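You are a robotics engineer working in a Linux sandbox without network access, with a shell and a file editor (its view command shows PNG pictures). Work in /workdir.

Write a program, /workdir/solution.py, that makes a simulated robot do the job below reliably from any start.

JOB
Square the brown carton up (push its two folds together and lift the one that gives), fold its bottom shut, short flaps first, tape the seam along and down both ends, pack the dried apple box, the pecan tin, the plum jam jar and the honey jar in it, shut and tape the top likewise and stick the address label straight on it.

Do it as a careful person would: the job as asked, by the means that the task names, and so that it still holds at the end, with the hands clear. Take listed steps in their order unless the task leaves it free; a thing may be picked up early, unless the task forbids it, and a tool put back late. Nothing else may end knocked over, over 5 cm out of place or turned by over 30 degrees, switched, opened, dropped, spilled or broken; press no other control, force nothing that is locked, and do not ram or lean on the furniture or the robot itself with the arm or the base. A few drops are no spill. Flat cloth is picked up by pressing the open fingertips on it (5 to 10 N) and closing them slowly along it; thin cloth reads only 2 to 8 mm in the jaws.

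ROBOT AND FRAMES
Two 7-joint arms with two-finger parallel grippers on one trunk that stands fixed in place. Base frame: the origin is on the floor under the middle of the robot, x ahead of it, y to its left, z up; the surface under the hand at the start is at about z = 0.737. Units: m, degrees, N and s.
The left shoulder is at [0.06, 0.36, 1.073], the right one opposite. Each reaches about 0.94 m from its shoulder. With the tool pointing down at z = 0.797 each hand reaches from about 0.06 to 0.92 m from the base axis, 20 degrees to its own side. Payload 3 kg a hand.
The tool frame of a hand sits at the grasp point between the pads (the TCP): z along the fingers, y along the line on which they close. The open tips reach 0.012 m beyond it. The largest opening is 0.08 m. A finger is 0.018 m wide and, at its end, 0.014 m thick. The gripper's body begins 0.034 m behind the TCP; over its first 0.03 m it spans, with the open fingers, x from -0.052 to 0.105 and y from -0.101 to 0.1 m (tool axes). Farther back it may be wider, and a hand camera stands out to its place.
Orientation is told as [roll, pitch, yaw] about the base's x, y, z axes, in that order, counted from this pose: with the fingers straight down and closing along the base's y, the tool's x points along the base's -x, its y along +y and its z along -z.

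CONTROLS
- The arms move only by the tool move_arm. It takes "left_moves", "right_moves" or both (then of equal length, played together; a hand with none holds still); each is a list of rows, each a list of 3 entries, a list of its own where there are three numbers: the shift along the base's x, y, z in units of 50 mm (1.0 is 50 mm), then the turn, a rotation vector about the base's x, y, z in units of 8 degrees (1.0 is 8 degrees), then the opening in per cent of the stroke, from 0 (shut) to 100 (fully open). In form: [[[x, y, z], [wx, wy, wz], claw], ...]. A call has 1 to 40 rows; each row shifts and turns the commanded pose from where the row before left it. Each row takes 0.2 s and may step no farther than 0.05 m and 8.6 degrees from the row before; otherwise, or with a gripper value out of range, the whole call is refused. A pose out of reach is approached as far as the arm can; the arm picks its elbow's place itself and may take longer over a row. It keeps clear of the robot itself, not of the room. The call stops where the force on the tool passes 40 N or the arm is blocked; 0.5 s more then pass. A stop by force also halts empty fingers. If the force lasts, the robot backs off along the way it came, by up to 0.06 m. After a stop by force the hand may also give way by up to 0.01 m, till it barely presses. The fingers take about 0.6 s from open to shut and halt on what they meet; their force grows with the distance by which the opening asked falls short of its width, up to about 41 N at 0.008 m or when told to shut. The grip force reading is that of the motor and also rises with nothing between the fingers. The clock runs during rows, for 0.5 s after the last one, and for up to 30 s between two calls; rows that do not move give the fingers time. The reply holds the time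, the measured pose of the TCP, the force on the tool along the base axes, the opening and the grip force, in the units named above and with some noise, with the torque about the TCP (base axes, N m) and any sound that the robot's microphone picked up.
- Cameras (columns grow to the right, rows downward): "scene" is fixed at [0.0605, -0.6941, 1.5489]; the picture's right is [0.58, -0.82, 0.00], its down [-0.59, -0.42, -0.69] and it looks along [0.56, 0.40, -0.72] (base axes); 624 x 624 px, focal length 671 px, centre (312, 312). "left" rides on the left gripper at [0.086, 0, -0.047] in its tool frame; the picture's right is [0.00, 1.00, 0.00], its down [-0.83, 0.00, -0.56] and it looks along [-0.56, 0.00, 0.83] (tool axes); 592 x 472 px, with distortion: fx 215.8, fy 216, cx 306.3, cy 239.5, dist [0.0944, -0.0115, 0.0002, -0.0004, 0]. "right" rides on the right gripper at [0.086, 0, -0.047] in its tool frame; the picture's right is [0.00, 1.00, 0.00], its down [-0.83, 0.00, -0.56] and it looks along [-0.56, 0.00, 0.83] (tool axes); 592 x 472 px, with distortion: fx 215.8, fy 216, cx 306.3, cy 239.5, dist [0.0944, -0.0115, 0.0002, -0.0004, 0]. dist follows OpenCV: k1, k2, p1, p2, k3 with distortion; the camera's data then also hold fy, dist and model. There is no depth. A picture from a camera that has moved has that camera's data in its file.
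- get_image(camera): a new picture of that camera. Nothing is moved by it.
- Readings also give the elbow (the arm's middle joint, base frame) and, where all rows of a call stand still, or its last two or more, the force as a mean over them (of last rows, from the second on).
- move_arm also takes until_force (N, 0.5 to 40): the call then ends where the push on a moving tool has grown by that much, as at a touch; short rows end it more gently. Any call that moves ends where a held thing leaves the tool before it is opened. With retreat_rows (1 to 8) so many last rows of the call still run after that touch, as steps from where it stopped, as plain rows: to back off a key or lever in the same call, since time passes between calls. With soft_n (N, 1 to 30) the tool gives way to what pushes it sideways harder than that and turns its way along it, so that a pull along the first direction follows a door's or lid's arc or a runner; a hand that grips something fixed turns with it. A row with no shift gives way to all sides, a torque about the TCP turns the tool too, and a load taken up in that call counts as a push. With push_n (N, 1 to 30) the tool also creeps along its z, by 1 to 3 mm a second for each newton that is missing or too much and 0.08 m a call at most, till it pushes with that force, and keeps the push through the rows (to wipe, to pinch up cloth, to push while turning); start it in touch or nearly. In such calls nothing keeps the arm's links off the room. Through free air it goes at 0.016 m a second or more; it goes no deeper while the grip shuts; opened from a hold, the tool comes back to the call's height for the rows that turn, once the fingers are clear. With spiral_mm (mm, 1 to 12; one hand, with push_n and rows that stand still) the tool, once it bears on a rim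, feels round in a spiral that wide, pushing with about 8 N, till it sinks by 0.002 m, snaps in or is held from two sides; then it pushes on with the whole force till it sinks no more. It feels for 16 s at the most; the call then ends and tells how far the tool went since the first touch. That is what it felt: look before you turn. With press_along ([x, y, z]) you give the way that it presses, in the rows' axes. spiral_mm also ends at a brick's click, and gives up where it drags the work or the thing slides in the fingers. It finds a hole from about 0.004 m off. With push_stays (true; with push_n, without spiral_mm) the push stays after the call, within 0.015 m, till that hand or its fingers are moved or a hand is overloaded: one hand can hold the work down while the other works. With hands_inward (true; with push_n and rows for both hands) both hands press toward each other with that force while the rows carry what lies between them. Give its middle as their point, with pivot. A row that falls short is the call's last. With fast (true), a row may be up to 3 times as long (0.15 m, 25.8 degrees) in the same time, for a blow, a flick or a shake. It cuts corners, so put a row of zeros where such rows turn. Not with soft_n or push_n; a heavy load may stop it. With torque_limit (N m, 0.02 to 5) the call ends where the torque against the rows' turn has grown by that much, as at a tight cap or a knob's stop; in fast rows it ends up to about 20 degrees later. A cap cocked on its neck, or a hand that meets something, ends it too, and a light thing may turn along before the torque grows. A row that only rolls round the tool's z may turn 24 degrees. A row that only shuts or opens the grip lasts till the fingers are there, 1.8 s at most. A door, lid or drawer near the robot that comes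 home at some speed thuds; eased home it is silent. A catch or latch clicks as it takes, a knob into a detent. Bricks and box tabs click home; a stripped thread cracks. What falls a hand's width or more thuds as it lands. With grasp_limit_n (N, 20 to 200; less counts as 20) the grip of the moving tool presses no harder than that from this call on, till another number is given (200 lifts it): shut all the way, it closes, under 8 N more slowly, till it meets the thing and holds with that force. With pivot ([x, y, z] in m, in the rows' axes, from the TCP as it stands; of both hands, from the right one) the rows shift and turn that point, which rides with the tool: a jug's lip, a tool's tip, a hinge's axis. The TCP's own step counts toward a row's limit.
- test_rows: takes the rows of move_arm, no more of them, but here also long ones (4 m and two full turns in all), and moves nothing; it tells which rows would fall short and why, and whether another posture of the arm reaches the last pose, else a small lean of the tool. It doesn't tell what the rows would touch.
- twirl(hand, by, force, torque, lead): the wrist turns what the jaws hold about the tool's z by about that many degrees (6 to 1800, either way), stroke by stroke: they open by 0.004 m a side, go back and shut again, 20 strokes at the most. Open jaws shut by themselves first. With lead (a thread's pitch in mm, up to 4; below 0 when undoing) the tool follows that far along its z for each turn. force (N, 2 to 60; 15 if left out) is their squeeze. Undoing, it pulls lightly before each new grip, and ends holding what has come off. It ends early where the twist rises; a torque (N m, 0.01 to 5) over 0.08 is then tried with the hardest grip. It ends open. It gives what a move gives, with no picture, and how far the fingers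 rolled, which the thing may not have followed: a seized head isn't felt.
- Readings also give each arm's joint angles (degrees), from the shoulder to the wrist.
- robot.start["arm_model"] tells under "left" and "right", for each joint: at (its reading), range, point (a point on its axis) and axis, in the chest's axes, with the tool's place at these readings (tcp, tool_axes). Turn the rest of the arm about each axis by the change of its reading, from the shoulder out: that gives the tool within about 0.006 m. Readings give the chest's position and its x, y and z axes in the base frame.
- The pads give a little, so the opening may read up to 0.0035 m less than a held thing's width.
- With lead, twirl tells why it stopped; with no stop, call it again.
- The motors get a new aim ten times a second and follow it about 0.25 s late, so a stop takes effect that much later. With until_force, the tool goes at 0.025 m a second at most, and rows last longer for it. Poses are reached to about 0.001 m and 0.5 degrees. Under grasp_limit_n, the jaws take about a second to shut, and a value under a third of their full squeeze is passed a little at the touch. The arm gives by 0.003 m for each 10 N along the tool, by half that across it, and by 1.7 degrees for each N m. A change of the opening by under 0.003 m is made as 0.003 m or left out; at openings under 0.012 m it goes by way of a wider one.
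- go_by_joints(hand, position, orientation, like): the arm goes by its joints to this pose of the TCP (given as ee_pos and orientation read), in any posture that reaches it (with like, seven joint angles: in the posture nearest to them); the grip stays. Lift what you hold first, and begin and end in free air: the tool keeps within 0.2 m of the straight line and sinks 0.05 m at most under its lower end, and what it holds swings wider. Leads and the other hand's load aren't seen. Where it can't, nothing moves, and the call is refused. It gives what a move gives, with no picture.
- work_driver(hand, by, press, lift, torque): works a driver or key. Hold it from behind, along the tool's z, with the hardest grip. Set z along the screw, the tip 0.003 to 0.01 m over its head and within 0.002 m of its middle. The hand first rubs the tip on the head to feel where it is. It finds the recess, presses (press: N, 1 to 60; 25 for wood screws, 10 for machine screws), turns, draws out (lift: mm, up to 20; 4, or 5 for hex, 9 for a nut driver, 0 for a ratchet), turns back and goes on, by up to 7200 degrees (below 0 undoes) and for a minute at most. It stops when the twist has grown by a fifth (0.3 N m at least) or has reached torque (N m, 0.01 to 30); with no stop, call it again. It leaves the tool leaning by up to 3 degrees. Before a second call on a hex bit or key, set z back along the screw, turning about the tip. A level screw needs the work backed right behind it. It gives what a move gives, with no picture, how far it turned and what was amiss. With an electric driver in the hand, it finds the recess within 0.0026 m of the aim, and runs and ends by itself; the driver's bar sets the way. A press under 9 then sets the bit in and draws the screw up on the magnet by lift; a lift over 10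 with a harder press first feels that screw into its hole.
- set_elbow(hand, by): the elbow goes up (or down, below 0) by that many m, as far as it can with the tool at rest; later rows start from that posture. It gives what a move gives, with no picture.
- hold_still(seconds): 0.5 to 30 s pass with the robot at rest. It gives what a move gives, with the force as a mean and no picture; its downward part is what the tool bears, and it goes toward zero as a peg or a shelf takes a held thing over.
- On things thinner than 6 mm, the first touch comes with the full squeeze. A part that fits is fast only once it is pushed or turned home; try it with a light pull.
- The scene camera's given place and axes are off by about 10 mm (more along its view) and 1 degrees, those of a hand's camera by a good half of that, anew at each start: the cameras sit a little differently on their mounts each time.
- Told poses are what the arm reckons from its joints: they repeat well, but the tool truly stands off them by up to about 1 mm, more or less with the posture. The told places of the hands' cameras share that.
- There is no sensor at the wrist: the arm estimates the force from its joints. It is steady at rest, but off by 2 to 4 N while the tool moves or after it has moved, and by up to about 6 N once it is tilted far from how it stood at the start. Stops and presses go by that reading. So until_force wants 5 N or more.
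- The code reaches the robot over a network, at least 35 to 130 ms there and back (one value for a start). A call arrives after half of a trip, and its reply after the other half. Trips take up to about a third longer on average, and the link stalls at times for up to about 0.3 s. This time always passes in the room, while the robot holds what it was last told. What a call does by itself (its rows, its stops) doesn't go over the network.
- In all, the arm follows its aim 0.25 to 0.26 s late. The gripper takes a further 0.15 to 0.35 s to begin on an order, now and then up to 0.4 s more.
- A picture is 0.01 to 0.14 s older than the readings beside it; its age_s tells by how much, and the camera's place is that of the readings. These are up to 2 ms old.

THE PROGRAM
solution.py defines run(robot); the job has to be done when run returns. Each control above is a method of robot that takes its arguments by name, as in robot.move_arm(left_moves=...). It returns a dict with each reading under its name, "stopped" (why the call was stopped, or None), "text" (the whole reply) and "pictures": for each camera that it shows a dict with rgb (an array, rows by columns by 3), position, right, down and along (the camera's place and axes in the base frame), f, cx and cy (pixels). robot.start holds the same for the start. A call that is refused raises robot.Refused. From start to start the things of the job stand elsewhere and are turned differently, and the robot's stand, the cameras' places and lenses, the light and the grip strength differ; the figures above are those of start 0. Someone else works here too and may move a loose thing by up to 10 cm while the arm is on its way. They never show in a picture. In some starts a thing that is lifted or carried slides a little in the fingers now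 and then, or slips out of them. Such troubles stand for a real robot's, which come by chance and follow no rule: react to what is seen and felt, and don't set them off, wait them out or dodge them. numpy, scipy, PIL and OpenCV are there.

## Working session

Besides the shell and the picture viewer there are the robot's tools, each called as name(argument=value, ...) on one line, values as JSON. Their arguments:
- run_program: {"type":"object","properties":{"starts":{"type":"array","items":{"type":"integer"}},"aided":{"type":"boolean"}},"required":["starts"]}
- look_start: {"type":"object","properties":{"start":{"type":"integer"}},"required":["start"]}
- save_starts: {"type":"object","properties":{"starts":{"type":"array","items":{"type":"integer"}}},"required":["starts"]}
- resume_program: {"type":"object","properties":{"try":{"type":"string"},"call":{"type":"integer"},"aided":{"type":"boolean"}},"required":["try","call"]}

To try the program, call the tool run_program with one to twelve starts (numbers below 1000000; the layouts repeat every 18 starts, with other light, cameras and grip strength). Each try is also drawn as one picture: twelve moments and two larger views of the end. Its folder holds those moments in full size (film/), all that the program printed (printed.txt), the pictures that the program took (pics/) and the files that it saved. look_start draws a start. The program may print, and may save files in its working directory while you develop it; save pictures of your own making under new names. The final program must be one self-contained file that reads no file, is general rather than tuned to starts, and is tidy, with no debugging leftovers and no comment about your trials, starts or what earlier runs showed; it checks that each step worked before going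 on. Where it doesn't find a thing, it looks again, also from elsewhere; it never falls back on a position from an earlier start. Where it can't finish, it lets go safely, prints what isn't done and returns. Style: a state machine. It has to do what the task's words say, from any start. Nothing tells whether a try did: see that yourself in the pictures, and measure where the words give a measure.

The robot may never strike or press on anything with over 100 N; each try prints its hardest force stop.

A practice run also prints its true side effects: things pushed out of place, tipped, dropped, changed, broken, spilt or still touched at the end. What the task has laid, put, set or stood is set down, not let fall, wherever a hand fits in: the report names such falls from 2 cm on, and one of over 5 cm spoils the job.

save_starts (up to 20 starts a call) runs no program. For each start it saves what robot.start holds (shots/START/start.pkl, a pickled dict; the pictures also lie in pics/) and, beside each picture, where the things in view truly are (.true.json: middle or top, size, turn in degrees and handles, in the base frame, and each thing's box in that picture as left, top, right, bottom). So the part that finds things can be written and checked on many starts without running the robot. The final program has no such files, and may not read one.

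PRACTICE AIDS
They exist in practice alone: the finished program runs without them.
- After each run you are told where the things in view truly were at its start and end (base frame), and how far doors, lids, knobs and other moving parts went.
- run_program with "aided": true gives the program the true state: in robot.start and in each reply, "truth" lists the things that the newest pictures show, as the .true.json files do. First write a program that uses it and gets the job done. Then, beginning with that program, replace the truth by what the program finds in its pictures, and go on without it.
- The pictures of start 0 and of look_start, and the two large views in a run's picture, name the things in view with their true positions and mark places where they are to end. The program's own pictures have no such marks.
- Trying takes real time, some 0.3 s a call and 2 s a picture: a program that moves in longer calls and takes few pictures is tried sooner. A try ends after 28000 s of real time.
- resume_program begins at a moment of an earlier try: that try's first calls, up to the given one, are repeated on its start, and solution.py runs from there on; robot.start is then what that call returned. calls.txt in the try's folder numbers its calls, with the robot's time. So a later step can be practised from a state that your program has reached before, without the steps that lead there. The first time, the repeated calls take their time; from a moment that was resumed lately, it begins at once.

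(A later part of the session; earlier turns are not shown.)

```bash
cd /workdir && cat src/a_base.py src/b_shapes.py src/c_vision.py
```

```text
"""Erect, pack, tape and label a brown carton with two arms.

The job is a state machine (class Job). Things are found with the two hand cameras
by fitting simple solid models to their outlines; the cameras' mounts are first
calibrated on the flat carton. Units: metres, degrees, newtons.
"""
import itertools

import cv2
import numpy as np
from scipy.optimize import least_squares
from scipy.spatial.transform import Rotation

# --------------------------------------------------------------------------- geometry

X, Y, Z = np.eye(3)
DOWN = np.diag([-1.0, 1.0, -1.0])
HANDS = ("left", "right")
SIDE = {"left": 1, "right": -1}


def vec(*values):
    return np.array(values, float)


def unit(v):
    return np.asarray(v, float) / np.linalg.norm(v)


def norm(v):
    return float(np.linalg.norm(v))


def cos(degrees):
    return np.cos(np.radians(degrees))


def sin(degrees):
    return np.sin(np.radians(degrees))


def heading(yaw):
    return vec(cos(yaw), sin(yaw), 0)


def bearing(v):
    return float(np.degrees(np.arctan2(v[1], v[0])))


def wrap(degrees, period=360):
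    return (degrees + period / 2) % period - period / 2


def rot(axis, degrees):
    x, y, z = unit(axis)
    k = np.array([[0, -z, y], [z, 0, -x], [-y, x, 0]])
    return np.eye(3) + sin(degrees) * k + (1 - cos(degrees)) * k @ k


def rotvec(matrix):
    return Rotation.from_matrix(matrix).as_rotvec(degrees=True)


def matrix(rotation_vector):
    return cv2.Rodrigues(np.radians(rotation_vector))[0]


def tool(z, x):
    """Tool axes with the fingers along z and the camera's side as near x as it can be."""
    z = unit(z)
    x = unit(x - z * (z @ x))
    return np.array([x, np.cross(z, x), z]).T


def leaning(toward, degrees):
    """The direction that leans from straight down toward a level direction."""
    return toward * sin(degrees) - Z * cos(degrees)


class Trouble(Exception):
    """A step could not be done."""


# --------------------------------------------------------------------------- solid models
# A solid is a list of convex parts, each an array of two rings of corners.

LENGTH, WIDTH, BOARD, FLAP = 0.24, 0.17, 0.004, 0.0865
LONG_WALL, SHORT_WALL = 0.101, 0.093
LONG_SLOT, SHORT_SLOT = 0.001, 0.004


def slab(corner, a, b, c):
    ring = np.array([corner, corner + a, corner + a + b, corner + b])
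    return np.array([ring, ring + c])


def block(length, width, height, x=0.0, y=0.0, z=0.0):
    return slab(vec(x - length / 2, y - width / 2, z), X * length, Y * width, Z * height)


def drum(radius, height, x=0.0, y=0.0, z=0.0):
    turn = np.arange(0, 360, 18)
    ring = np.stack([x + radius * cos(turn), y + radius * sin(turn), z + 0 * turn], 1)
    return np.array([ring, ring + Z * height])


def resting(solid, axes=np.eye(3)):
    """The solid turned by axes and shifted so that it rests on z = 0."""
    solid = [part @ axes.T for part in solid]
    lowest = min(part[..., 2].min() for part in solid)
    return [part - Z * lowest for part in solid]


def placed(solid, pose, height):
    """The solid at pose = (x, y, yaw) on a level at that height."""
    axes = rot(Z, pose[2])
    return [part @ axes.T + vec(pose[0], pose[1], height) for part in solid]


def carton(shear=90, lower=(0, 0, 0, 0), upper=(0, 0, 0, 0)):
    """The carton with its seam along x. Flap angles go right, far, left, near; 90 is shut."""
    long_side, short_side = X * LENGTH, heading(shear) * WIDTH
    corner = -(long_side + short_side) / 2
    solid = []
    for i, side in enumerate((long_side, short_side, -long_side, -short_side)):
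        height, slot = (SHORT_WALL, SHORT_SLOT) if i % 2 else (LONG_WALL, LONG_SLOT)
        along = unit(side)
        out = vec(along[1], -along[0], 0)
        solid.append(slab(corner - Z * height / 2, side, Z * height, out * BOARD))
        for end, angle in ((-Z, lower[i]), (Z, upper[i])):
            face = out * cos(angle) + end * sin(angle)
            hinge = corner + along * slot + end * height / 2 + (out - face) * BOARD / 2
            reach = (end * cos(angle) - out * sin(angle)) * FLAP
            solid.append(slab(hinge, side - 2 * slot * along, reach, face * BOARD))
        corner = corner + side
    return solid


def lying_carton(shear):
    return resting(carton(shear), rot(X, 90))


# --------------------------------------------------------------------------- pictures

CAMERA_AT = vec(0.086, 0, -0.047)
CAMERA_AXES = rot(Y, -34.1) @ rot(Z, 90)
TABLE_HUE, CARD_HUE = vec(-0.25, 0.07), vec(0.19, -0.51)


def hues(rgb):
    """Log red/green and log blue/green: the colour without its brightness."""
    level = np.log(rgb + 4.0)
    return level[..., ::2] - level[..., 1:2]


class Camera:
    """What is learnt about one hand camera: its mount's error and its colour cast."""

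    def __init__(self):
        self.mount = np.zeros(6)
        self.gain = np.ones(3, np.float32)
        self.table_hue = None

    def balance(self, rgb, valid):
        """Take the colour cast from a picture that is mostly table and card."""
        hue = hues(cv2.blur(rgb, (5, 5)))[valid & (rgb.mean(2) > 70)]
        found = []
        for usual in (TABLE_HUE, CARD_HUE):
            near = hue[np.linalg.norm(hue - usual, axis=1) < 0.28]
            if len(near) < 500:
                raise Trouble("the table and the carton are not in view")
            count, a, b = np.histogram2d(*near.T, bins=28)
            i, j = np.unravel_index(cv2.GaussianBlur(count, (0, 0), 1).argmax(), count.shape)
            found.append(np.median(near[np.linalg.norm(near - (a[i], b[j]), axis=1) < 0.08], 0))
        cast = (found[0] - TABLE_HUE + found[1] - CARD_HUE) / 2
        self.gain = np.exp(-np.float32([cast[0], 0, cast[1]]))
        self.table_hue = found[0] - cast


class View:
    """One undistorted picture of a hand camera, sorted into colours."""

    def __init__(self, camera, picture, hand_pose, opening):
        self.camera = camera
        self.told_place = np.array(picture["position"], float)
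        told = np.array([picture[k] for k in ("right", "down", "along")], float).T
        self.told_axes = Rotation.from_matrix(told).as_matrix()
        self.focal = vec(picture["f"], picture.get("fy", picture["f"]))
        self.centre = vec(picture["cx"], picture["cy"])
        lens = np.array([[self.focal[0], 0, self.centre[0]], [0, self.focal[1], self.centre[1]], [0, 0, 1]])
        raw = np.asarray(picture["rgb"], np.float32)
        self.size = raw.shape[1::-1]
        maps = cv2.initUndistortRectifyMap(lens, vec(*picture.get("dist", [0] * 5)), None, lens, self.size, cv2.CV_32F)
        rgb = np.clip(cv2.remap(raw, *maps, cv2.INTER_CUBIC), 0, 255)
        framed = cv2.erode(cv2.remap(np.ones(raw.shape[:2], np.uint8), *maps, cv2.INTER_NEAREST), np.ones((5, 5)))
        self.valid = (framed > 0) & ~self.cover(self.fingers(hand_pose, opening))
        if camera.table_hue is None:
            camera.balance(rgb, self.valid)
        self.rgb = rgb * camera.gain
        self.colours = self.sort_colours()

    @staticmethod
    def fingers(hand_pose, opening):
        place, axes = hand_pose
        parts = []
        for s in (1, -1):
            rings = [[(x, s * (opening / 2 + y), z) for x in (-0.016, 0.016) for y in (-0.006, thick)]
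                     for z, thick in ((0.019, 0.021), (-0.05, 0.04))]
            parts.append(np.array(rings) @ axes.T + place)
        return parts

    def sort_colours(self):
        sharp, soft = (cv2.GaussianBlur(self.rgb, (0, 0), blur) for blur in (0.8, 2.5))
        off_table, off_card = (np.linalg.norm(hues(sharp) - h, axis=2) for h in (self.camera.table_hue, CARD_HUE))
        plain = self.valid & ((off_table < 0.06) | (off_card < 0.1))
        level = np.percentile(sharp.mean(2)[plain], 70) if plain.sum() > 2000 else 135.0

        def polar(rgb):
            a, b = np.moveaxis(hues(rgb), 2, 0)
            return np.degrees(np.arctan2(b, a)), np.hypot(a, b), rgb.mean(2) / level

        def tinted(image, first, last, weakest, darkest):
            return ((image[0] - first) % 360 < last - first) & (image[1] > weakest) & (image[2] > darkest)

        sharp, soft = polar(sharp), polar(soft)
        _, strength, light = sharp
        white = (strength < np.minimum(0.2, 1.5 * off_table)) & (light > min(1.2, 205 / level))
        cream = tinted(soft, -112, -62, 0.12, min(1.25, 200 / level))
        colours = {
            "table": (off_table < 0.15) & (light > 0.3) & (light < 1.5) & ~white,
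            "card": tinted(sharp, -88, -52, 0.28, 0.15) & (strength < 0.85),
            "orange": tinted(sharp, -92, -50, 0.76, 0.15),
            "red": tinted(sharp, -35, 25, 0.5, 0.3),
            "green": tinted(sharp, -158, -112, 0.3, 0.2),
            "blue": tinted(sharp, 112, 156, 0.4, 0.15) & (off_table > 0.2),
            "pink": tinted(soft, -45, 25, 0.1, 0.9) & (soft[1] < 0.6),
            "cream": cream,
            "white": white,
            "dark": light < 0.55,
        }
        return {name: mask & self.valid for name, mask in colours.items()}

    def mask(self, names):
        """Pixels of any of the named colours; 'not' before them gives all others."""
        words = names.split()
        hit = np.any([self.colours[w] for w in words if w != "not"], axis=0)
        return self.valid & ~hit if words[0] == "not" else hit

    def pose(self):
        mount = self.camera.mount
        return self.told_place + self.told_axes @ mount[:3], self.told_axes @ matrix(mount[3:])

    def project(self, points):
        place, axes = self.pose()
        local = (points - place) @ axes
        return local[..., :2] / np.maximum(local[..., 2:], 0.01) * self.focal + self.centre

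    def ground(self, pixels, height):
        """Where the rays through these pixels meet the level at that height."""
        place, axes = self.pose()
        flat = (np.asarray(pixels, float) - self.centre) / self.focal
        rays = np.concatenate([flat, np.ones_like(flat[..., :1])], -1) @ axes.T
        return place + rays * (height - place[2]) / np.minimum(rays[..., 2:], -0.05)

    def cover(self, solid):
        """The pixels that the solid would cover."""
        image = np.zeros(self.size[::-1], np.uint8)
        for part in solid:
            corners = np.round(16 * self.project(part.reshape(-1, 3))).astype(np.int32)
            cv2.fillConvexPoly(image, cv2.convexHull(corners), 1, shift=4)
        return image > 0

    def lookup(self, image, pixels):
        """The image's values at these pixels, zero outside it."""
        x, y = np.moveaxis(np.rint(pixels).astype(np.int32), -1, 0)
        inside = (x >= 0) & (y >= 0) & (x < self.size[0]) & (y < self.size[1])
        return image[y * inside, x * inside] * inside


# --------------------------------------------------------------------------- model fitting

def corners_of(solid):
    return np.concatenate([part.reshape(-1, 3) for part in solid])


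def outline(view, solid, spacing=5.0):
    """Points of the solid's outline: (corner, corner, share) each, their pixels and outward normals."""
    first, second, start = [], [], 0
    for part in solid:
        k = part.shape[1]
        ring = np.arange(k) + start
        first += [ring, ring + k, ring]
        second += [np.roll(ring, -1), np.roll(ring, -1) + k, ring + k]
        start += 2 * k
    first, second = np.concatenate(first), np.concatenate(second)
    corners = corners_of(solid)
    flat = view.project(corners)
    run = flat[second] - flat[first]
    length = np.linalg.norm(run, axis=1)
    count = np.clip(np.round(length / spacing), 0, 60).astype(int)
    edge = np.repeat(np.arange(len(count)), count)
    share = ((np.arange(len(edge)) - np.repeat(np.cumsum(count) - count, count) + 0.5) / count[edge])[:, None]
    pixels = view.project(corners[first[edge]] * (1 - share) + corners[second[edge]] * share)
    normals = run[edge, ::-1] * (1, -1) / length[edge, None]
    free = np.ones((2, len(edge)), bool)
    probes = np.array([pixels + 0.05 * normals, pixels - 0.05 * normals])
    for part in solid:
        hull = cv2.convexHull(view.project(part.reshape(-1, 3)).astype(np.float32))[:, 0].astype(float)
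        inward = (np.roll(hull, -1, 0) - hull)[:, ::-1] * (-1, 1)
        free &= ~(probes @ inward.T > (hull * inward).sum(1)).all(2)
    normals *= np.where(free[0], 1, -1)[:, None]
    cover = view.cover(solid)
    keep = (free[0] ^ free[1]) & view.lookup(view.valid & ~cover, pixels + 4 * normals)
    keep &= view.lookup(view.valid & cover, pixels - 4 * normals)
    return (first[edge][keep], second[edge][keep], share[keep]), pixels[keep], normals[keep]


def find_edges(view, pixels, normals, inner, outer, reach):
    """How far along each normal the inner colours give way to the outer ones (nan: nowhere)."""
    if not len(pixels):
        return np.zeros(0)
    steps = np.arange(-reach - 5, reach + 6)
    lines = pixels[:, None] + steps[None, :, None] * normals[:, None]
    is_in, is_out = (view.lookup(view.mask(names), lines).astype(float) for names in (inner, outer))
    at = np.arange(5, len(steps) - 5)
    score = sum(is_in[:, at - k] for k in range(1, 5)) * sum(is_out[:, at + k] for k in range(1, 5)) / 16
    best = (score - 0.2 * (steps[at] / reach) ** 2).argmax(1)
    rows = np.arange(len(pixels))
    near = lines[rows[:, None], best[:, None] + np.arange(1, 10)].astype(np.float32)
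    profile = cv2.remap(view.rgb, near[..., 0], near[..., 1], cv2.INTER_LINEAR)
    inside, outside = profile[:, :2].mean(1), profile[:, -2:].mean(1)
    grey = outside / (np.linalg.norm(outside, axis=1, keepdims=True) + 1e-6)
    change = inside - outside
    change -= 0.85 * grey * (change * grey).sum(1, keepdims=True)
    drop = np.maximum(-np.diff((profile * change[:, None]).sum(2)), 0) ** 2
    fine = (drop * (np.arange(8) - 3.5)).sum(1) / (drop.sum(1) + 1e-6)
    return np.where(score[rows, best] >= 0.5, steps[at][best] + fine, np.nan)


def fit(views, model, guess, slack, inner, outer="table", reaches=(10, 5, 3)):
    """Adjust the numbers of a model, each within about its slack, to the outlines in the views.

    Returns them and the share of the outline that was found where the model has it.
    """
    guess, slack = np.array(guess, float), np.array(slack, float)
    shift = np.zeros(len(guess))
    for reach in reaches:
        solid = model(guess + shift * slack)
        marks, total = [], 0
        for view in views:
            (i, j, share), pixels, normals = outline(view, solid)
            offset = find_edges(view, pixels, normals, inner, outer, reach)
            ok = np.isfinite(offset)
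            total += len(ok)
            marks.append((view, i[ok], j[ok], share[ok], normals[ok], (pixels * normals).sum(1)[ok] + offset[ok]))

        def misses(s):
            corners = corners_of(model(guess + s * slack))
            return np.concatenate([(v.project(corners[i] * (1 - t) + corners[j] * t) * n).sum(1) - seen
                                   for v, i, j, t, n, seen in marks])

        here = misses(shift)
        slope = np.array([(misses(shift + 0.01 * e) - here) / 0.01 for e in np.eye(len(shift))]).T
        for scale in np.geomspace(reach / 2, max(0.6, reach / 6), 6):
            weighted = slope.T / (1 + (here / scale) ** 2)
            shift -= np.linalg.solve(weighted @ slope + 2 * np.eye(len(shift)), weighted @ here + 2 * shift)
            here = misses(shift)
    fit.debug = here  #DEV
    return guess + shift * slack, (np.abs(here) < 1.5).sum() / max(total, 20)


def scores(views, probes, poses, height):
    """How well each pose (x, y, yaw) puts the probes (points, colours, weight) on their colours."""
    total = np.zeros(len(poses))
    c, s = cos(poses[:, 2:]), sin(poses[:, 2:])
    for points, names, weight in probes:
        x, y, z = np.asarray(points, float).reshape(-1, 3).T
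        world = np.stack([poses[:, :1] + c * x - s * y, poses[:, 1:2] + s * x + c * y, height + z + 0 * c], -1)
        hits = seen = 0
        for view in views:
            code = view.lookup(view.valid + view.mask(names).astype(np.uint8), view.project(world))
            hits, seen = hits + (code > 1).sum(1), seen + (code > 0).sum(1)
        total += weight * hits / np.maximum(seen, 0.7 * len(x))
    return total


def grid(*axes):
    return np.stack(np.meshgrid(*axes, indexing="ij"), -1).reshape(-1, len(axes)).astype(float)


def span(middle, half, step):
    return middle + np.arange(-round(half / step), round(half / step) + 1) * step


def search(views, probes, poses, height):
    score = scores(views, probes, poses, height)
    return poses[score.argmax()], score.max()


def frame(length, width, z, count=5):
    """Points round a rectangle."""
    along, across = np.linspace(-1, 1, count) * 0.8, (-1, 1)
    return np.vstack([grid(along, across, [0]), grid(across, along, [0])]) * (length / 2, width / 2, 0) + Z * z


def circle(radius, z):
    return drum(radius, 0, z=z)[0, ::2]
```

```bash
cd /workdir && cat src/d_things.py src/e_poses.py src/f_plan.py
```

```text
# --------------------------------------------------------------------------- the things

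class Shape:
    """One way that a thing can rest: its solid, the blocks that bound it and the colours on and round it."""

    def __init__(self, solid, probes, turns, inner, outer="table", bounds=None):
        self.solid, self.probes, self.turns = solid, probes, turns
        self.inner, self.outer, self.bounds = inner, outer, bounds or solid
        self.size = np.ptp(corners_of(solid), axis=0)

    def find(self, views, table, places):
        """The best match among the places (x, y, 0) on a table of that height."""
        first = scores(views, self.probes[:2], places, table)
        poses = (places[np.argsort(-first)[:500], None] + grid([0], [0], self.turns)).reshape(-1, 3)
        score, matches = scores(views, self.probes, poses, table), []
        while len(matches) < 4 and score.max() >= (0.45 if matches else 0):
            guess = poses[score.argmax()]
            pose, edges = fit(views, lambda p: placed(self.solid, p, table), guess, (0.01, 0.01, 8),
                              self.inner, self.outer)
            colours = scores(views, self.probes, pose[None], table)[0]
            matches.append(Found(self, pose, table, 0.6 * colours + 0.4 * edges))
            score[np.linalg.norm((poses - guess)[:, :2], axis=1) < 0.05] = 0
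        return max(matches, key=lambda match: match.trust)


class Frame:
    """A level frame on the table."""

    def __init__(self, pose, table):
        self.pose, self.yaw = vec(*pose[:3]), pose[2]
        self.origin, self.axes = vec(pose[0], pose[1], table), rot(Z, pose[2])

    def at(self, x, y, z):
        return self.origin + self.axes @ vec(x, y, z)

    def __call__(self, *poses):
        """These tool poses, given in this frame, in the base frame."""
        return [(self.origin + self.axes @ place, self.axes @ axes) for place, axes in poses]

    def local(self, points):
        return (points - self.origin) @ self.axes


class Found(Frame):
    """Where a thing was seen, and how far the pictures bear that out (0 to 1)."""

    def __init__(self, shape, pose, table, trust):
        super().__init__(pose, table)
        self.shape, self.trust = shape, trust
        self.blocks = placed(shape.bounds, pose, table)


def box_shape(length, width, height, colour):
    probes = [(frame(length - 0.012, width - 0.008, height - 0.004), colour, 0.4),
              (grid(span(0, 0.04, 0.01), (-0.01, 0.01), [height / 2]), colour + " white", 0.3),
              (frame(length + 0.04, width + 0.04, height / 2), "not " + colour, 0.3)]
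    bounds = [block(length + 0.005, width + 0.005, height)]
    return Shape([block(length, width, height)], probes, range(0, 180, 10), "not table card", bounds=bounds)


def jar_shape(lid):
    probes = [(np.vstack([circle(0.008, JAR_HEIGHT), circle(0.016, JAR_HEIGHT)]), lid, 0.5),
              (circle(0.02, JAR_HEIGHT / 2), "not table", 0.2),
              (circle(0.042, JAR_HEIGHT), "not white " + lid, 0.3)]
    bounds = [block(0.055, 0.055, JAR_HEIGHT)]
    return Shape([drum(JAR_RADIUS, JAR_HEIGHT)], probes, [0], "not table", bounds=bounds)


def gun_shape():
    """The origin is the middle of the roll; x points to the nose."""
    handle = block(0.127, 0.021, 0.032, -0.1255, -0.027, 0.013)
    probes = [(circle(0.02, 0.057), "red", 0.3), (circle(0.047, 0.056), "orange", 0.3),
              (grid(span(-0.13, 0.05, 0.01), [-0.027], [0.04]), "red", 0.4)]
    bounds = [block(0.11, 0.11, 0.058), handle, block(0.08, 0.06, 0.058, 0.08, -0.045)]
    return Shape([drum(0.054, 0.049, z=0.007), handle], probes, range(0, 360, 4), "orange red", bounds=bounds)


def label_shape():
    """The label on its feeder; x points from its free end into the feeder."""
    probes = [(frame(0.104, 0.068, FEEDER_HEIGHT), "white", 0.5),
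              (frame(0.14, 0.1, FEEDER_HEIGHT), "table dark card", 0.5)]
    return Shape([block(0.115, 0.077, 0.001, z=FEEDER_HEIGHT)], probes, range(-72, 73, 6), "white", "table dark card",
                 [block(0.142, 0.12, FEEDER_HEIGHT + 0.003, 0.014)])


def leaflet_shape():
    """The origin is the middle of its lower edge; x points to where it leans."""
    up = vec(sin(28), 0, cos(28))
    across = span(0, 0.2, 0.025)
    probes = [(grid([0], (-0.02, 0, 0.02), [0]) + up * 0.015, "white", 0.05),
              (grid([-0.015], (-0.02, 0, 0.02), [0]), "table card", 0.05),
              (np.vstack([grid([0], across, [0]) + up * rise for rise in (0.015, 0.04)]), "white", 0.4),
              (grid([-0.015], across, [0]), "table card", 0.3),
              (grid([0.01], (-0.25, -0.235, 0.235, 0.25), [0]), "not white", 0.2)]
    board, with_stand = (slab(-Y * 0.211, Y * 0.422, up * 0.3, np.cross(Y, up) * depth) for depth in (0.003, 0.17))
    return Shape([board], probes, range(-45, 46, 3), "white", bounds=[with_stand])


JAR_RADIUS, JAR_HEIGHT, FEEDER_HEIGHT = 0.0255, 0.057, 0.075
APPLES, PECANS, JAM, HONEY = GOODS = ("dried apple box", "pecan tin", "plum jam jar", "honey jar")
CARTON, GUN, LABEL, LEAFLET = "carton", "tape gun", "address label", "leaflet"
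SHAPES = {
    APPLES: [box_shape(0.105, 0.052, 0.034, "green")],
    PECANS: [box_shape(0.09, 0.054, 0.03, "blue")],
    JAM: [jar_shape("pink")],
    HONEY: [jar_shape("cream")],
    GUN: [gun_shape()],
    LABEL: [label_shape()],
    LEAFLET: [leaflet_shape()],
}


def table_outline(views, table, inside):
    """The corners of the table top that holds the point inside."""
    xs, ys = span(0.75, 0.6, 0.01), span(-0.15, 1.0, 0.01)
    cells = grid(xs, ys, [table])
    votes = np.zeros(len(cells))
    for view in views:
        say = 2.0 * view.mask("table") - view.mask("not table white card")
        votes += view.lookup(say, view.project(cells))
    top = (votes > 0) | (np.linalg.norm(cells[:, :2] - inside[:2], axis=1) < 0.12)
    top = cv2.morphologyEx(top.reshape(len(xs), -1).astype(np.uint8), cv2.MORPH_OPEN, np.ones((3, 3)))
    _, parts = cv2.connectedComponents(cv2.dilate(top, np.ones((7, 7))))
    main = (top > 0) & (parts == np.bincount(parts[top > 0]).argmax())
    points = cells[main.ravel()]
    fits = [(np.percentile((points @ rot(Z, yaw))[:, :2], (0.5, 99.5), axis=0), yaw) for yaw in range(-45, 45)]
    (low, high), yaw = min(fits, key=lambda f: np.prod(f[0][1] - f[0][0]))
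    return placed([block(*(high - low), 1.0, *(high + low) / 2, -0.5)], (0, 0, yaw), table)[0]


# --------------------------------------------------------------------------- tool poses
# A pose is (place, axes). These are given in the carton's frame: the origin is on the
# table under its middle and x runs along its seam (to the right while it lies, else ahead).

TIP, HALF_FINGER, FINGER_OUT = 0.012, 0.009, 0.047
HALF_LENGTH, HALF_WIDTH = LENGTH / 2 + BOARD, WIDTH / 2 + BOARD
TUBE = 0.271
BOTTOM_HINGE, TOP_HINGE = 0.187, 0.103
STOP_AT, SQUARE_SHIFT = -0.212, 0.08
SQUARED_AT = STOP_AT + SQUARE_SHIFT + LENGTH / 2
GUN_GRASP = (vec(-0.088, -0.027, 0.029), tool(-Z, -X))
ROLLER = vec(0.1055, -0.06, 0.029)


def raised(pose, height):
    return pose[0] + Z * height, pose[1]


def by_tips(point, axes):
    return point - axes[:, 2] * TIP, axes


def fold_stop(lean, shift):
    """The left fingers as a stop at the fold that stays on the table."""
    axes = tool(leaning(X, lean), -X)
    return by_tips(vec(STOP_AT + shift, 0, 0.002 + 0.016 * sin(lean)) + axes[:, 0] * HALF_FINGER, axes)


def fold_lift(shear, squeeze, lean, shift=0.0):
    """The right fingers against the fold that rises."""
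    axes = tool(leaning(X, lean), X)
    fold = vec(STOP_AT + LENGTH + shift, 0, BOARD) + (WIDTH - squeeze) * vec(cos(shear), 0, sin(shear))
    proud = BOARD * max(sin(shear - lean), sin(lean))
    return fold + axes @ vec(HALF_FINGER + proud, 0, -0.003), axes


def wall_press(hand, shear, gap=0.0):
    """The pads on the upper wall of the lying tube; the origin is the middle of the lower wall."""
    inward = SIDE[hand] * X
    point = -inward * 0.085 + WIDTH * vec(cos(shear), 0, sin(shear)) + Z * (2 * BOARD + 0.002 + gap)
    return by_tips(point, tool(leaning(inward, 14 if hand == "left" else 8), -inward))


def clamp(hand, point, camera, half):
    """The pads against a wall from the side, pointing a little down where both can still touch."""
    inward, lean = -SIDE[hand] * Y, -12 * camera[2]
    axes = tool(inward * cos(lean) + camera * sin(lean), camera)
    return by_tips(point - inward * (half + HALF_FINGER * abs(sin(lean))), axes)


def stand_clamp(hand, turned, lift=0.0, gap=0.0):
    """The lying tube held by its short walls and turned until its near end is up."""
    spin = rot(Y, turned)
    middle = Z * (TUBE / 2 * sin(turned) + HALF_WIDTH * cos(turned) + lift)
    pose = clamp(hand, middle + spin @ vec(-0.01, 0, 0.058), spin @ -X, HALF_LENGTH + gap)
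    return Frame((0, 0, 90), 0)(pose)[0]


def flip_clamp(hand, turned, lift=0.0, gap=0.0):
    """The carton held by its long walls and turned end over end."""
    spin = rot(Y, turned)
    middle = Z * (HALF_LENGTH * sin(turned) + 0.094 * abs(cos(turned)) + lift)
    return clamp(hand, middle + spin @ (Z * 0.011), spin @ -Z, HALF_WIDTH + gap)


def short_pair(hand, angle, radius):
    """The inner finger of an open hand on a short flap of the bottom."""
    out = -SIDE[hand] * X
    axes = tool(leaning(-out, 5), -Y)
    point = out * (0.122 - radius * sin(angle) + 0.007 * np.clip(3 * cos(angle), -1, 1))
    point = point + vec(0, 0.026, BOTTOM_HINGE - 0.002 + radius * cos(angle))
    return by_tips(point + axes[:, 1] * np.sign(axes[:, 1] @ out) * FINGER_OUT, axes)


def flap_pinch(side, hinge, camera):
    return vec(0, side * 0.087, hinge + 0.074), tool(-Z, camera)


def long_push(hand, hinge, angle, radius, lean=55):
    """The fingertips on the outside of the long flap on the hand's own side."""
    out = SIDE[hand] * Y
    axes, face = tool(leaning(-out, lean), Z), out * cos(angle) + Z * sin(angle)
    point = out * (0.087 - radius * sin(angle)) + Z * (hinge + radius * cos(angle))
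    return by_tips(point + face * (BOARD / 2 + HALF_FINGER * abs(face @ axes[:, 0])), axes)


def flap_brace(angle, rise=0.0):
    """The left hand round the top's left flap, which is bent out by that angle."""
    bend = rot(X, -angle)
    return vec(0, 0.087, TOP_HINGE) + bend @ Z * (0.073 + rise), bend @ tool(leaning(X, 10), -X)


def splay_push(angle, radius, lean=5):
    """The right fingertips on the inside of the top's right flap."""
    axes, face = tool(leaning(Y, lean), -Y), Y * cos(angle) - Z * sin(angle)
    point = vec(0, radius * sin(angle) - WIDTH / 2, LONG_WALL + radius * cos(angle))
    return by_tips(point + face * HALF_FINGER * abs(face @ axes[:, 0]), axes)


def short_push(end, angle, radius, lean=0):
    """The right fingers on a short flap of the top: first as a ramp on its edge, then with their tips."""
    axes, face = tool(leaning(end * X, lean), -X), end * X * cos(angle) + Z * sin(angle)
    point = vec(end * (0.12 - radius * sin(angle)), -0.026, 0.095 + radius * cos(angle)) + face * BOARD
    out = -end * axes[:, 0]
    if angle <= lean:
        return point + out * HALF_FINGER, axes
    return point + out * 0.008 * np.clip(3 * (face @ out), -1, 1) - axes[:, 2] * 0.011, axes


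def short_hold(gap):
    """One right finger on the tip of each short flap."""
    return by_tips(vec(0, -0.025, TOP_HINGE - BOARD + gap), tool(-Z, -Y))


def seam_hold(top, gap):
    """One left finger on each long flap."""
    return vec(-0.05, 0, top + 0.016 + gap), rot(Z, -35) @ tool(leaning(X, 15), -X)


def edge_hold(top, gap):
    """The left fingers on the top, over its left wall."""
    return vec(0, 0.07, top + 0.014 + gap), tool(leaning(-Y, 55), Z)


def gun_pose(x, z, slope, grasp=GUN_GRASP):
    """The right hand with the roller over the seam at (x, z) and the handle rising at that slope."""
    ahead = vec(cos(slope), 0, -sin(slope))
    gun = np.array([ahead, np.cross(-Y, ahead), -Y]).T
    return vec(x, 0, z) + gun @ (grasp[0] - ROLLER), gun @ grasp[1]


def rolling(x, z, facing, slope, grasp=GUN_GRASP):
    """The roller on the point (x, z) of a face, aimed deep enough to press it with about 7 N."""
    lever = 0.196 * sin(facing + slope - 170)
    off = 0.011 - max(0.003, 0.00105 + 0.208 * lever ** 2)
    return gun_pose(x + off * cos(facing), z + off * sin(facing), slope, grasp)


def box_grasp(height, turn, lean=0, offset=0.006):
    camera = heading(turn)
    return Z * height - camera * offset, tool(leaning(-camera, lean), camera)


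def box_slot(end, along, height, lean=0):
    """The right hand across the open carton, with its camera to the left."""
    return vec(end * along, -0.027, height), rot(Y, lean) @ tool(-Z, Y)


def jar_slot(side, lean, height):
    return vec(0, side * (0.028 + 0.0008 * lean), height), tool(leaning(side * Y, lean), -side * Y)


def label_pinch(along, height, camera):
    """In the label's frame: the fingers over and under its free end."""
    return vec(along - 0.054, 0, FEEDER_HEIGHT + height), tool(leaning(X, 57), camera)


def label_lay(along, height, lean, camera):
    return vec(along, 0.043, TOP_HINGE + BOARD / 2 + height), tool(leaning(X, lean), camera)


# --------------------------------------------------------------------------- room and reach

SHOULDER = {hand: vec(0.06, 0.36 * SIDE[hand], 1.073) for hand in HANDS}
PALM = np.vstack([
    grid((-0.03, 0, 0.03), span(0, 0.1, 0.025), (-0.036, -0.07, -0.1)),
    grid((-0.052, 0.055, 0.08, 0.105), (-0.024, 0, 0.024), (-0.035, -0.07)),
    grid((-0.088, -0.06), (-0.03, 0, 0.03), (-0.11, -0.135, -0.16)),
    *(circle(0.046, z) for z in (-0.11, -0.15)),
    *(circle(0.06, z) for z in (-0.18, -0.22, -0.26)),
])


def hand_points(pose, claw=100):
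    """Points on the hand and the wrist."""
    half = 0.0004 * claw
    fingers = [grid((-HALF_FINGER, HALF_FINGER), (-half - thick, -half, half, half + thick), [z])
               for z, thick in ((TIP, 0.014), (-0.012, 0.018), (-0.03, 0.026))]
    return np.vstack([PALM, *fingers]) @ pose[1].T + pose[0]


def solid_points(solid):
    """Points along the edges of a solid."""
    points = []
    for part in solid:
        for ends in (np.roll(part, 1, 1), part[::-1]):
            for a, b in zip(part.reshape(-1, 3), ends.reshape(-1, 3)):
                points.append(np.linspace(a, b, 1 + int(norm(b - a) / 0.025), endpoint=False))
    return np.vstack(points)


def in_tool(points, grasp):
    return (points - grasp[0]) @ grasp[1]


def distance(points, part):
    """How far the points lie outside a block, at least; below 0 inside it."""
    edges = np.array([part[0, 1], part[0, 3], part[1, 0]]) - part[0, 0]
    size = np.linalg.norm(edges, axis=1)
    a, b, c = np.moveaxis(np.abs((points - part.mean((0, 1))) @ (edges.T / size)) - size / 2, -1, 0)
    return np.maximum(np.maximum(a, b), c)


def twist(axes):
    """How far the tool is turned about its fingers, apart from its lean."""
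    turn = axes @ DOWN
    return np.degrees(np.arctan2(turn[..., 1, 0] - turn[..., 0, 1], turn[..., 0, 0] + turn[..., 1, 1]))


def wrist_angle(hand, place, axes):
    """About what the last joint reads in this pose."""
    arm = place - SHOULDER[hand]
    ahead = np.degrees(np.arctan2(arm[..., 1], arm[..., 0]))
    aside = axes[..., 1, 2] * cos(ahead) - axes[..., 0, 2] * sin(ahead)
    return wrap(SIDE[hand] * (twist(axes) - ahead + 85 * aside) + 45) - 45


def reach(hand, place, axes):
    """By how much the arm could stretch farther."""
    arm = place - 0.207 * axes[..., 2] - SHOULDER[hand]
    along = (arm * axes[..., 2]).sum(-1)
    return 0.71 - np.hypot(along, np.sqrt((arm ** 2).sum(-1) - along ** 2) - 0.088)


def ease(hand, place, axes):
    """How far the arm is from being stretched out, folded up or at the end of its last joint."""
    unfolded = np.linalg.norm(place - 0.207 * axes[..., 2] - SHOULDER[hand], axis=-1) - 0.23
    turn_left = 164 - np.abs(wrist_angle(hand, place, axes) + 45)
    return np.minimum(np.minimum(reach(hand, place, axes), unfolded), 0.002 * turn_left)


def blend(hand, start, goal):
    """Poses on the way from start to goal, with the wrist turning the way that it can go."""
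    turn = SIDE[hand] * (wrist_angle(hand, *goal) - wrist_angle(hand, *start))
    turn += wrap(twist(goal[1]) - twist(start[1]) - turn)
    ends = [np.r_[place, rotvec(axes @ DOWN @ rot(Z, -twist(axes))), twist(start[1]) + extra]
            for (place, axes), extra in ((start, 0), (goal, turn))]
    count = 2 + int(max(norm(goal[0] - start[0]) / 0.038, norm((ends[1] - ends[0])[3:]) / 7))
    return [(v[:3], matrix(v[3:6]) @ rot(Z, v[6]) @ DOWN) for v in np.linspace(*ends, count)]


def within_reach(hand, pose, height):
    """The pose lifted to at least that height and drawn in as far as the arm needs."""
    place, axes = pose
    if place[2] >= height:
        return pose
    place = vec(place[0], place[1], height)
    while reach(hand, place, axes) < 0.012:
        place = place + 0.005 * unit((SHOULDER[hand] - place) * (1, 1, 0))
    return place, axes


def viewpoint(hand, target, away, yaw, tilt):
    """A pose from which the hand's camera looks at target, as near to that yaw and tilt as it can."""
    ahead = bearing(target - SHOULDER[hand])
    for share in np.linspace(0, 1, 11):
        level, slant = heading(yaw + share * wrap(ahead - yaw)), tilt + share * max(0, 55 - tilt)
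        along, down = leaning(level, slant), leaning(level, slant + 90)
        axes = np.array([np.cross(down, along), down, along]).T @ CAMERA_AXES.T
        place = target - along * away - axes @ CAMERA_AT
        if ease(hand, place, axes) > 0.02:
            break
    return place, axes


class Sweep:
    """The room that a stage of the work needs round the carton, and the poses that it must reach."""

    def __init__(self, poses, points, feet):
        self.poses, self.feet = poses, feet
        points = np.vstack([points] + [hand_points(pose) for hand in poses for pose in poses[hand]])
        points = points[np.argsort(points[:, 2])]
        _, lowest = np.unique(np.round(points[:, :2] / 0.015), axis=0, return_index=True)
        self.points = points[lowest][points[lowest, 2] < 0.3]


def squaring_sweep():
    squared = Frame((SQUARED_AT, 0, 0), 0)
    poses = {"left": [fold_stop(3, 0), fold_stop(10, 0.06), fold_stop(17, SQUARE_SHIFT), fold_stop(17, 0.05)],
             "right": [fold_lift(2, -0.015, 15), fold_lift(50, 0, 35, 0.06)]}
    for hand in HANDS:
        poses[hand] += squared(wall_press(hand, 77, 0.03), stand_clamp(hand, 0, 0, 0.012),
                               stand_clamp(hand, 90, 0, 0.03), short_pair(hand, -10, 0.12), short_pair(hand, 90, 0.05))
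    tubes = [placed(lying_carton(shear), (SQUARED_AT + WIDTH / 2 * cos(shear), 0, 0), 0) for shear in (60, 135)]
    points = solid_points(lying_carton(2) + tubes[0] + tubes[1] + [drum(0.153, 0, SQUARED_AT)])
    feet = np.vstack([grid((-0.205, 0.12), (-0.05, 0.05), [0]), corners_of([block(0.25, 0.18, 0, SQUARED_AT)])])
    return Sweep(poses, points, feet)


def closing_sweep():
    poses = {hand: [] for hand in HANDS}
    points = [solid_points(resting(carton(90, (90,) * 4, (-85, 0, 0, 0))) + [block(0.31, 0.18, 0.1, z=0.05)])]
    for hinge in (BOTTOM_HINGE, TOP_HINGE):
        poses["left"] += [seam_hold(hinge, 0.06), edge_hold(hinge, 0)]
        for stage in ((0.15, hinge - 0.05, 105), (0.15, hinge + 0.06, 100), (-0.136, hinge - 0.05, 30),
                      (-0.136, hinge + 0.01, 30), (-0.16, hinge - 0.05, 50)):
            place, axes = gun_pose(*stage)
            poses["right"].append((place, axes))
            points.append(in_tool(solid_points(SHAPES[GUN][0].solid), GUN_GRASP) @ axes.T + place)
    for hand in HANDS:
        poses[hand] += [flip_clamp(hand, turned, 0, 0.012) for turned in (0, 180)]
        poses[hand] += [flip_clamp(hand, turned, 0.05) for turned in (45, 90, 135)]
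        poses[hand] += [long_push(hand, BOTTOM_HINGE, 95, 0.04)]
    poses["left"] += [flap_brace(0, 0.04), long_push("left", TOP_HINGE, -25, 0.08, 88)]
    poses["right"] += [long_push("right", TOP_HINGE, -75, 0.1, 75), box_slot(1, 0.02, 0.24), box_slot(-1, 0.03, 0.03),
                       short_push(-1, -10, 0.085, 45), short_push(1, -10, 0.085, 45)]
    return Sweep(poses, np.vstack(points), corners_of([block(0.25, 0.18, 0)]))


class Room:
    """The table and what stands on it."""

    def __init__(self, table, top):
        self.table, self.top, self.things = table, top, {}

    def places(self, step, border=0.0):
        """Places (x, y, 0) all over the part of the table that the arms may get to."""
        places = grid(span(0.62, 0.38, step), span(-0.2, 0.75, step), [0])
        return places[distance(places + Z * self.table, self.top) < -border]

    def clearance(self, points, names):
        """The least distance of a set of points (or of each of many) from the named things."""
        gaps = [distance(points, part).min(-1) for name in names for part in self.things[name].blocks]
        return np.min(gaps + [np.ones(points.shape[:-2])], axis=0)

    def others(self, *names):
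        return [name for name in self.things if name not in names]

    def margins(self, sweep, spots):
        """For each spot: the room and reach to spare for the sweep, and how many goods are in its way."""
        origins, turns = spots * (1, 1, 0) + Z * self.table, np.array([rot(Z, yaw) for yaw in spots[:, 2]])
        spare = -distance(origins[:, None] + sweep.feet @ turns.swapaxes(1, 2), self.top).max(1)
        for hand, poses in sweep.poses.items():
            for place, axes in poses:
                spare = np.minimum(spare, ease(hand, origins + turns @ place, turns @ axes))
        in_way = np.zeros(len(spots))
        for batch in np.array_split(np.flatnonzero(spare > min(0, spare.max()) - 0.02), 20):
            points = origins[batch, None] + sweep.points @ turns[batch].swapaxes(1, 2)
            spare[batch] = np.minimum(spare[batch], self.clearance(points, (GUN, LABEL, LEAFLET)))
            in_way[batch] = sum(self.clearance(points, [name]) < 0.01 for name in GOODS if name in self.things)
        return spare, in_way
```

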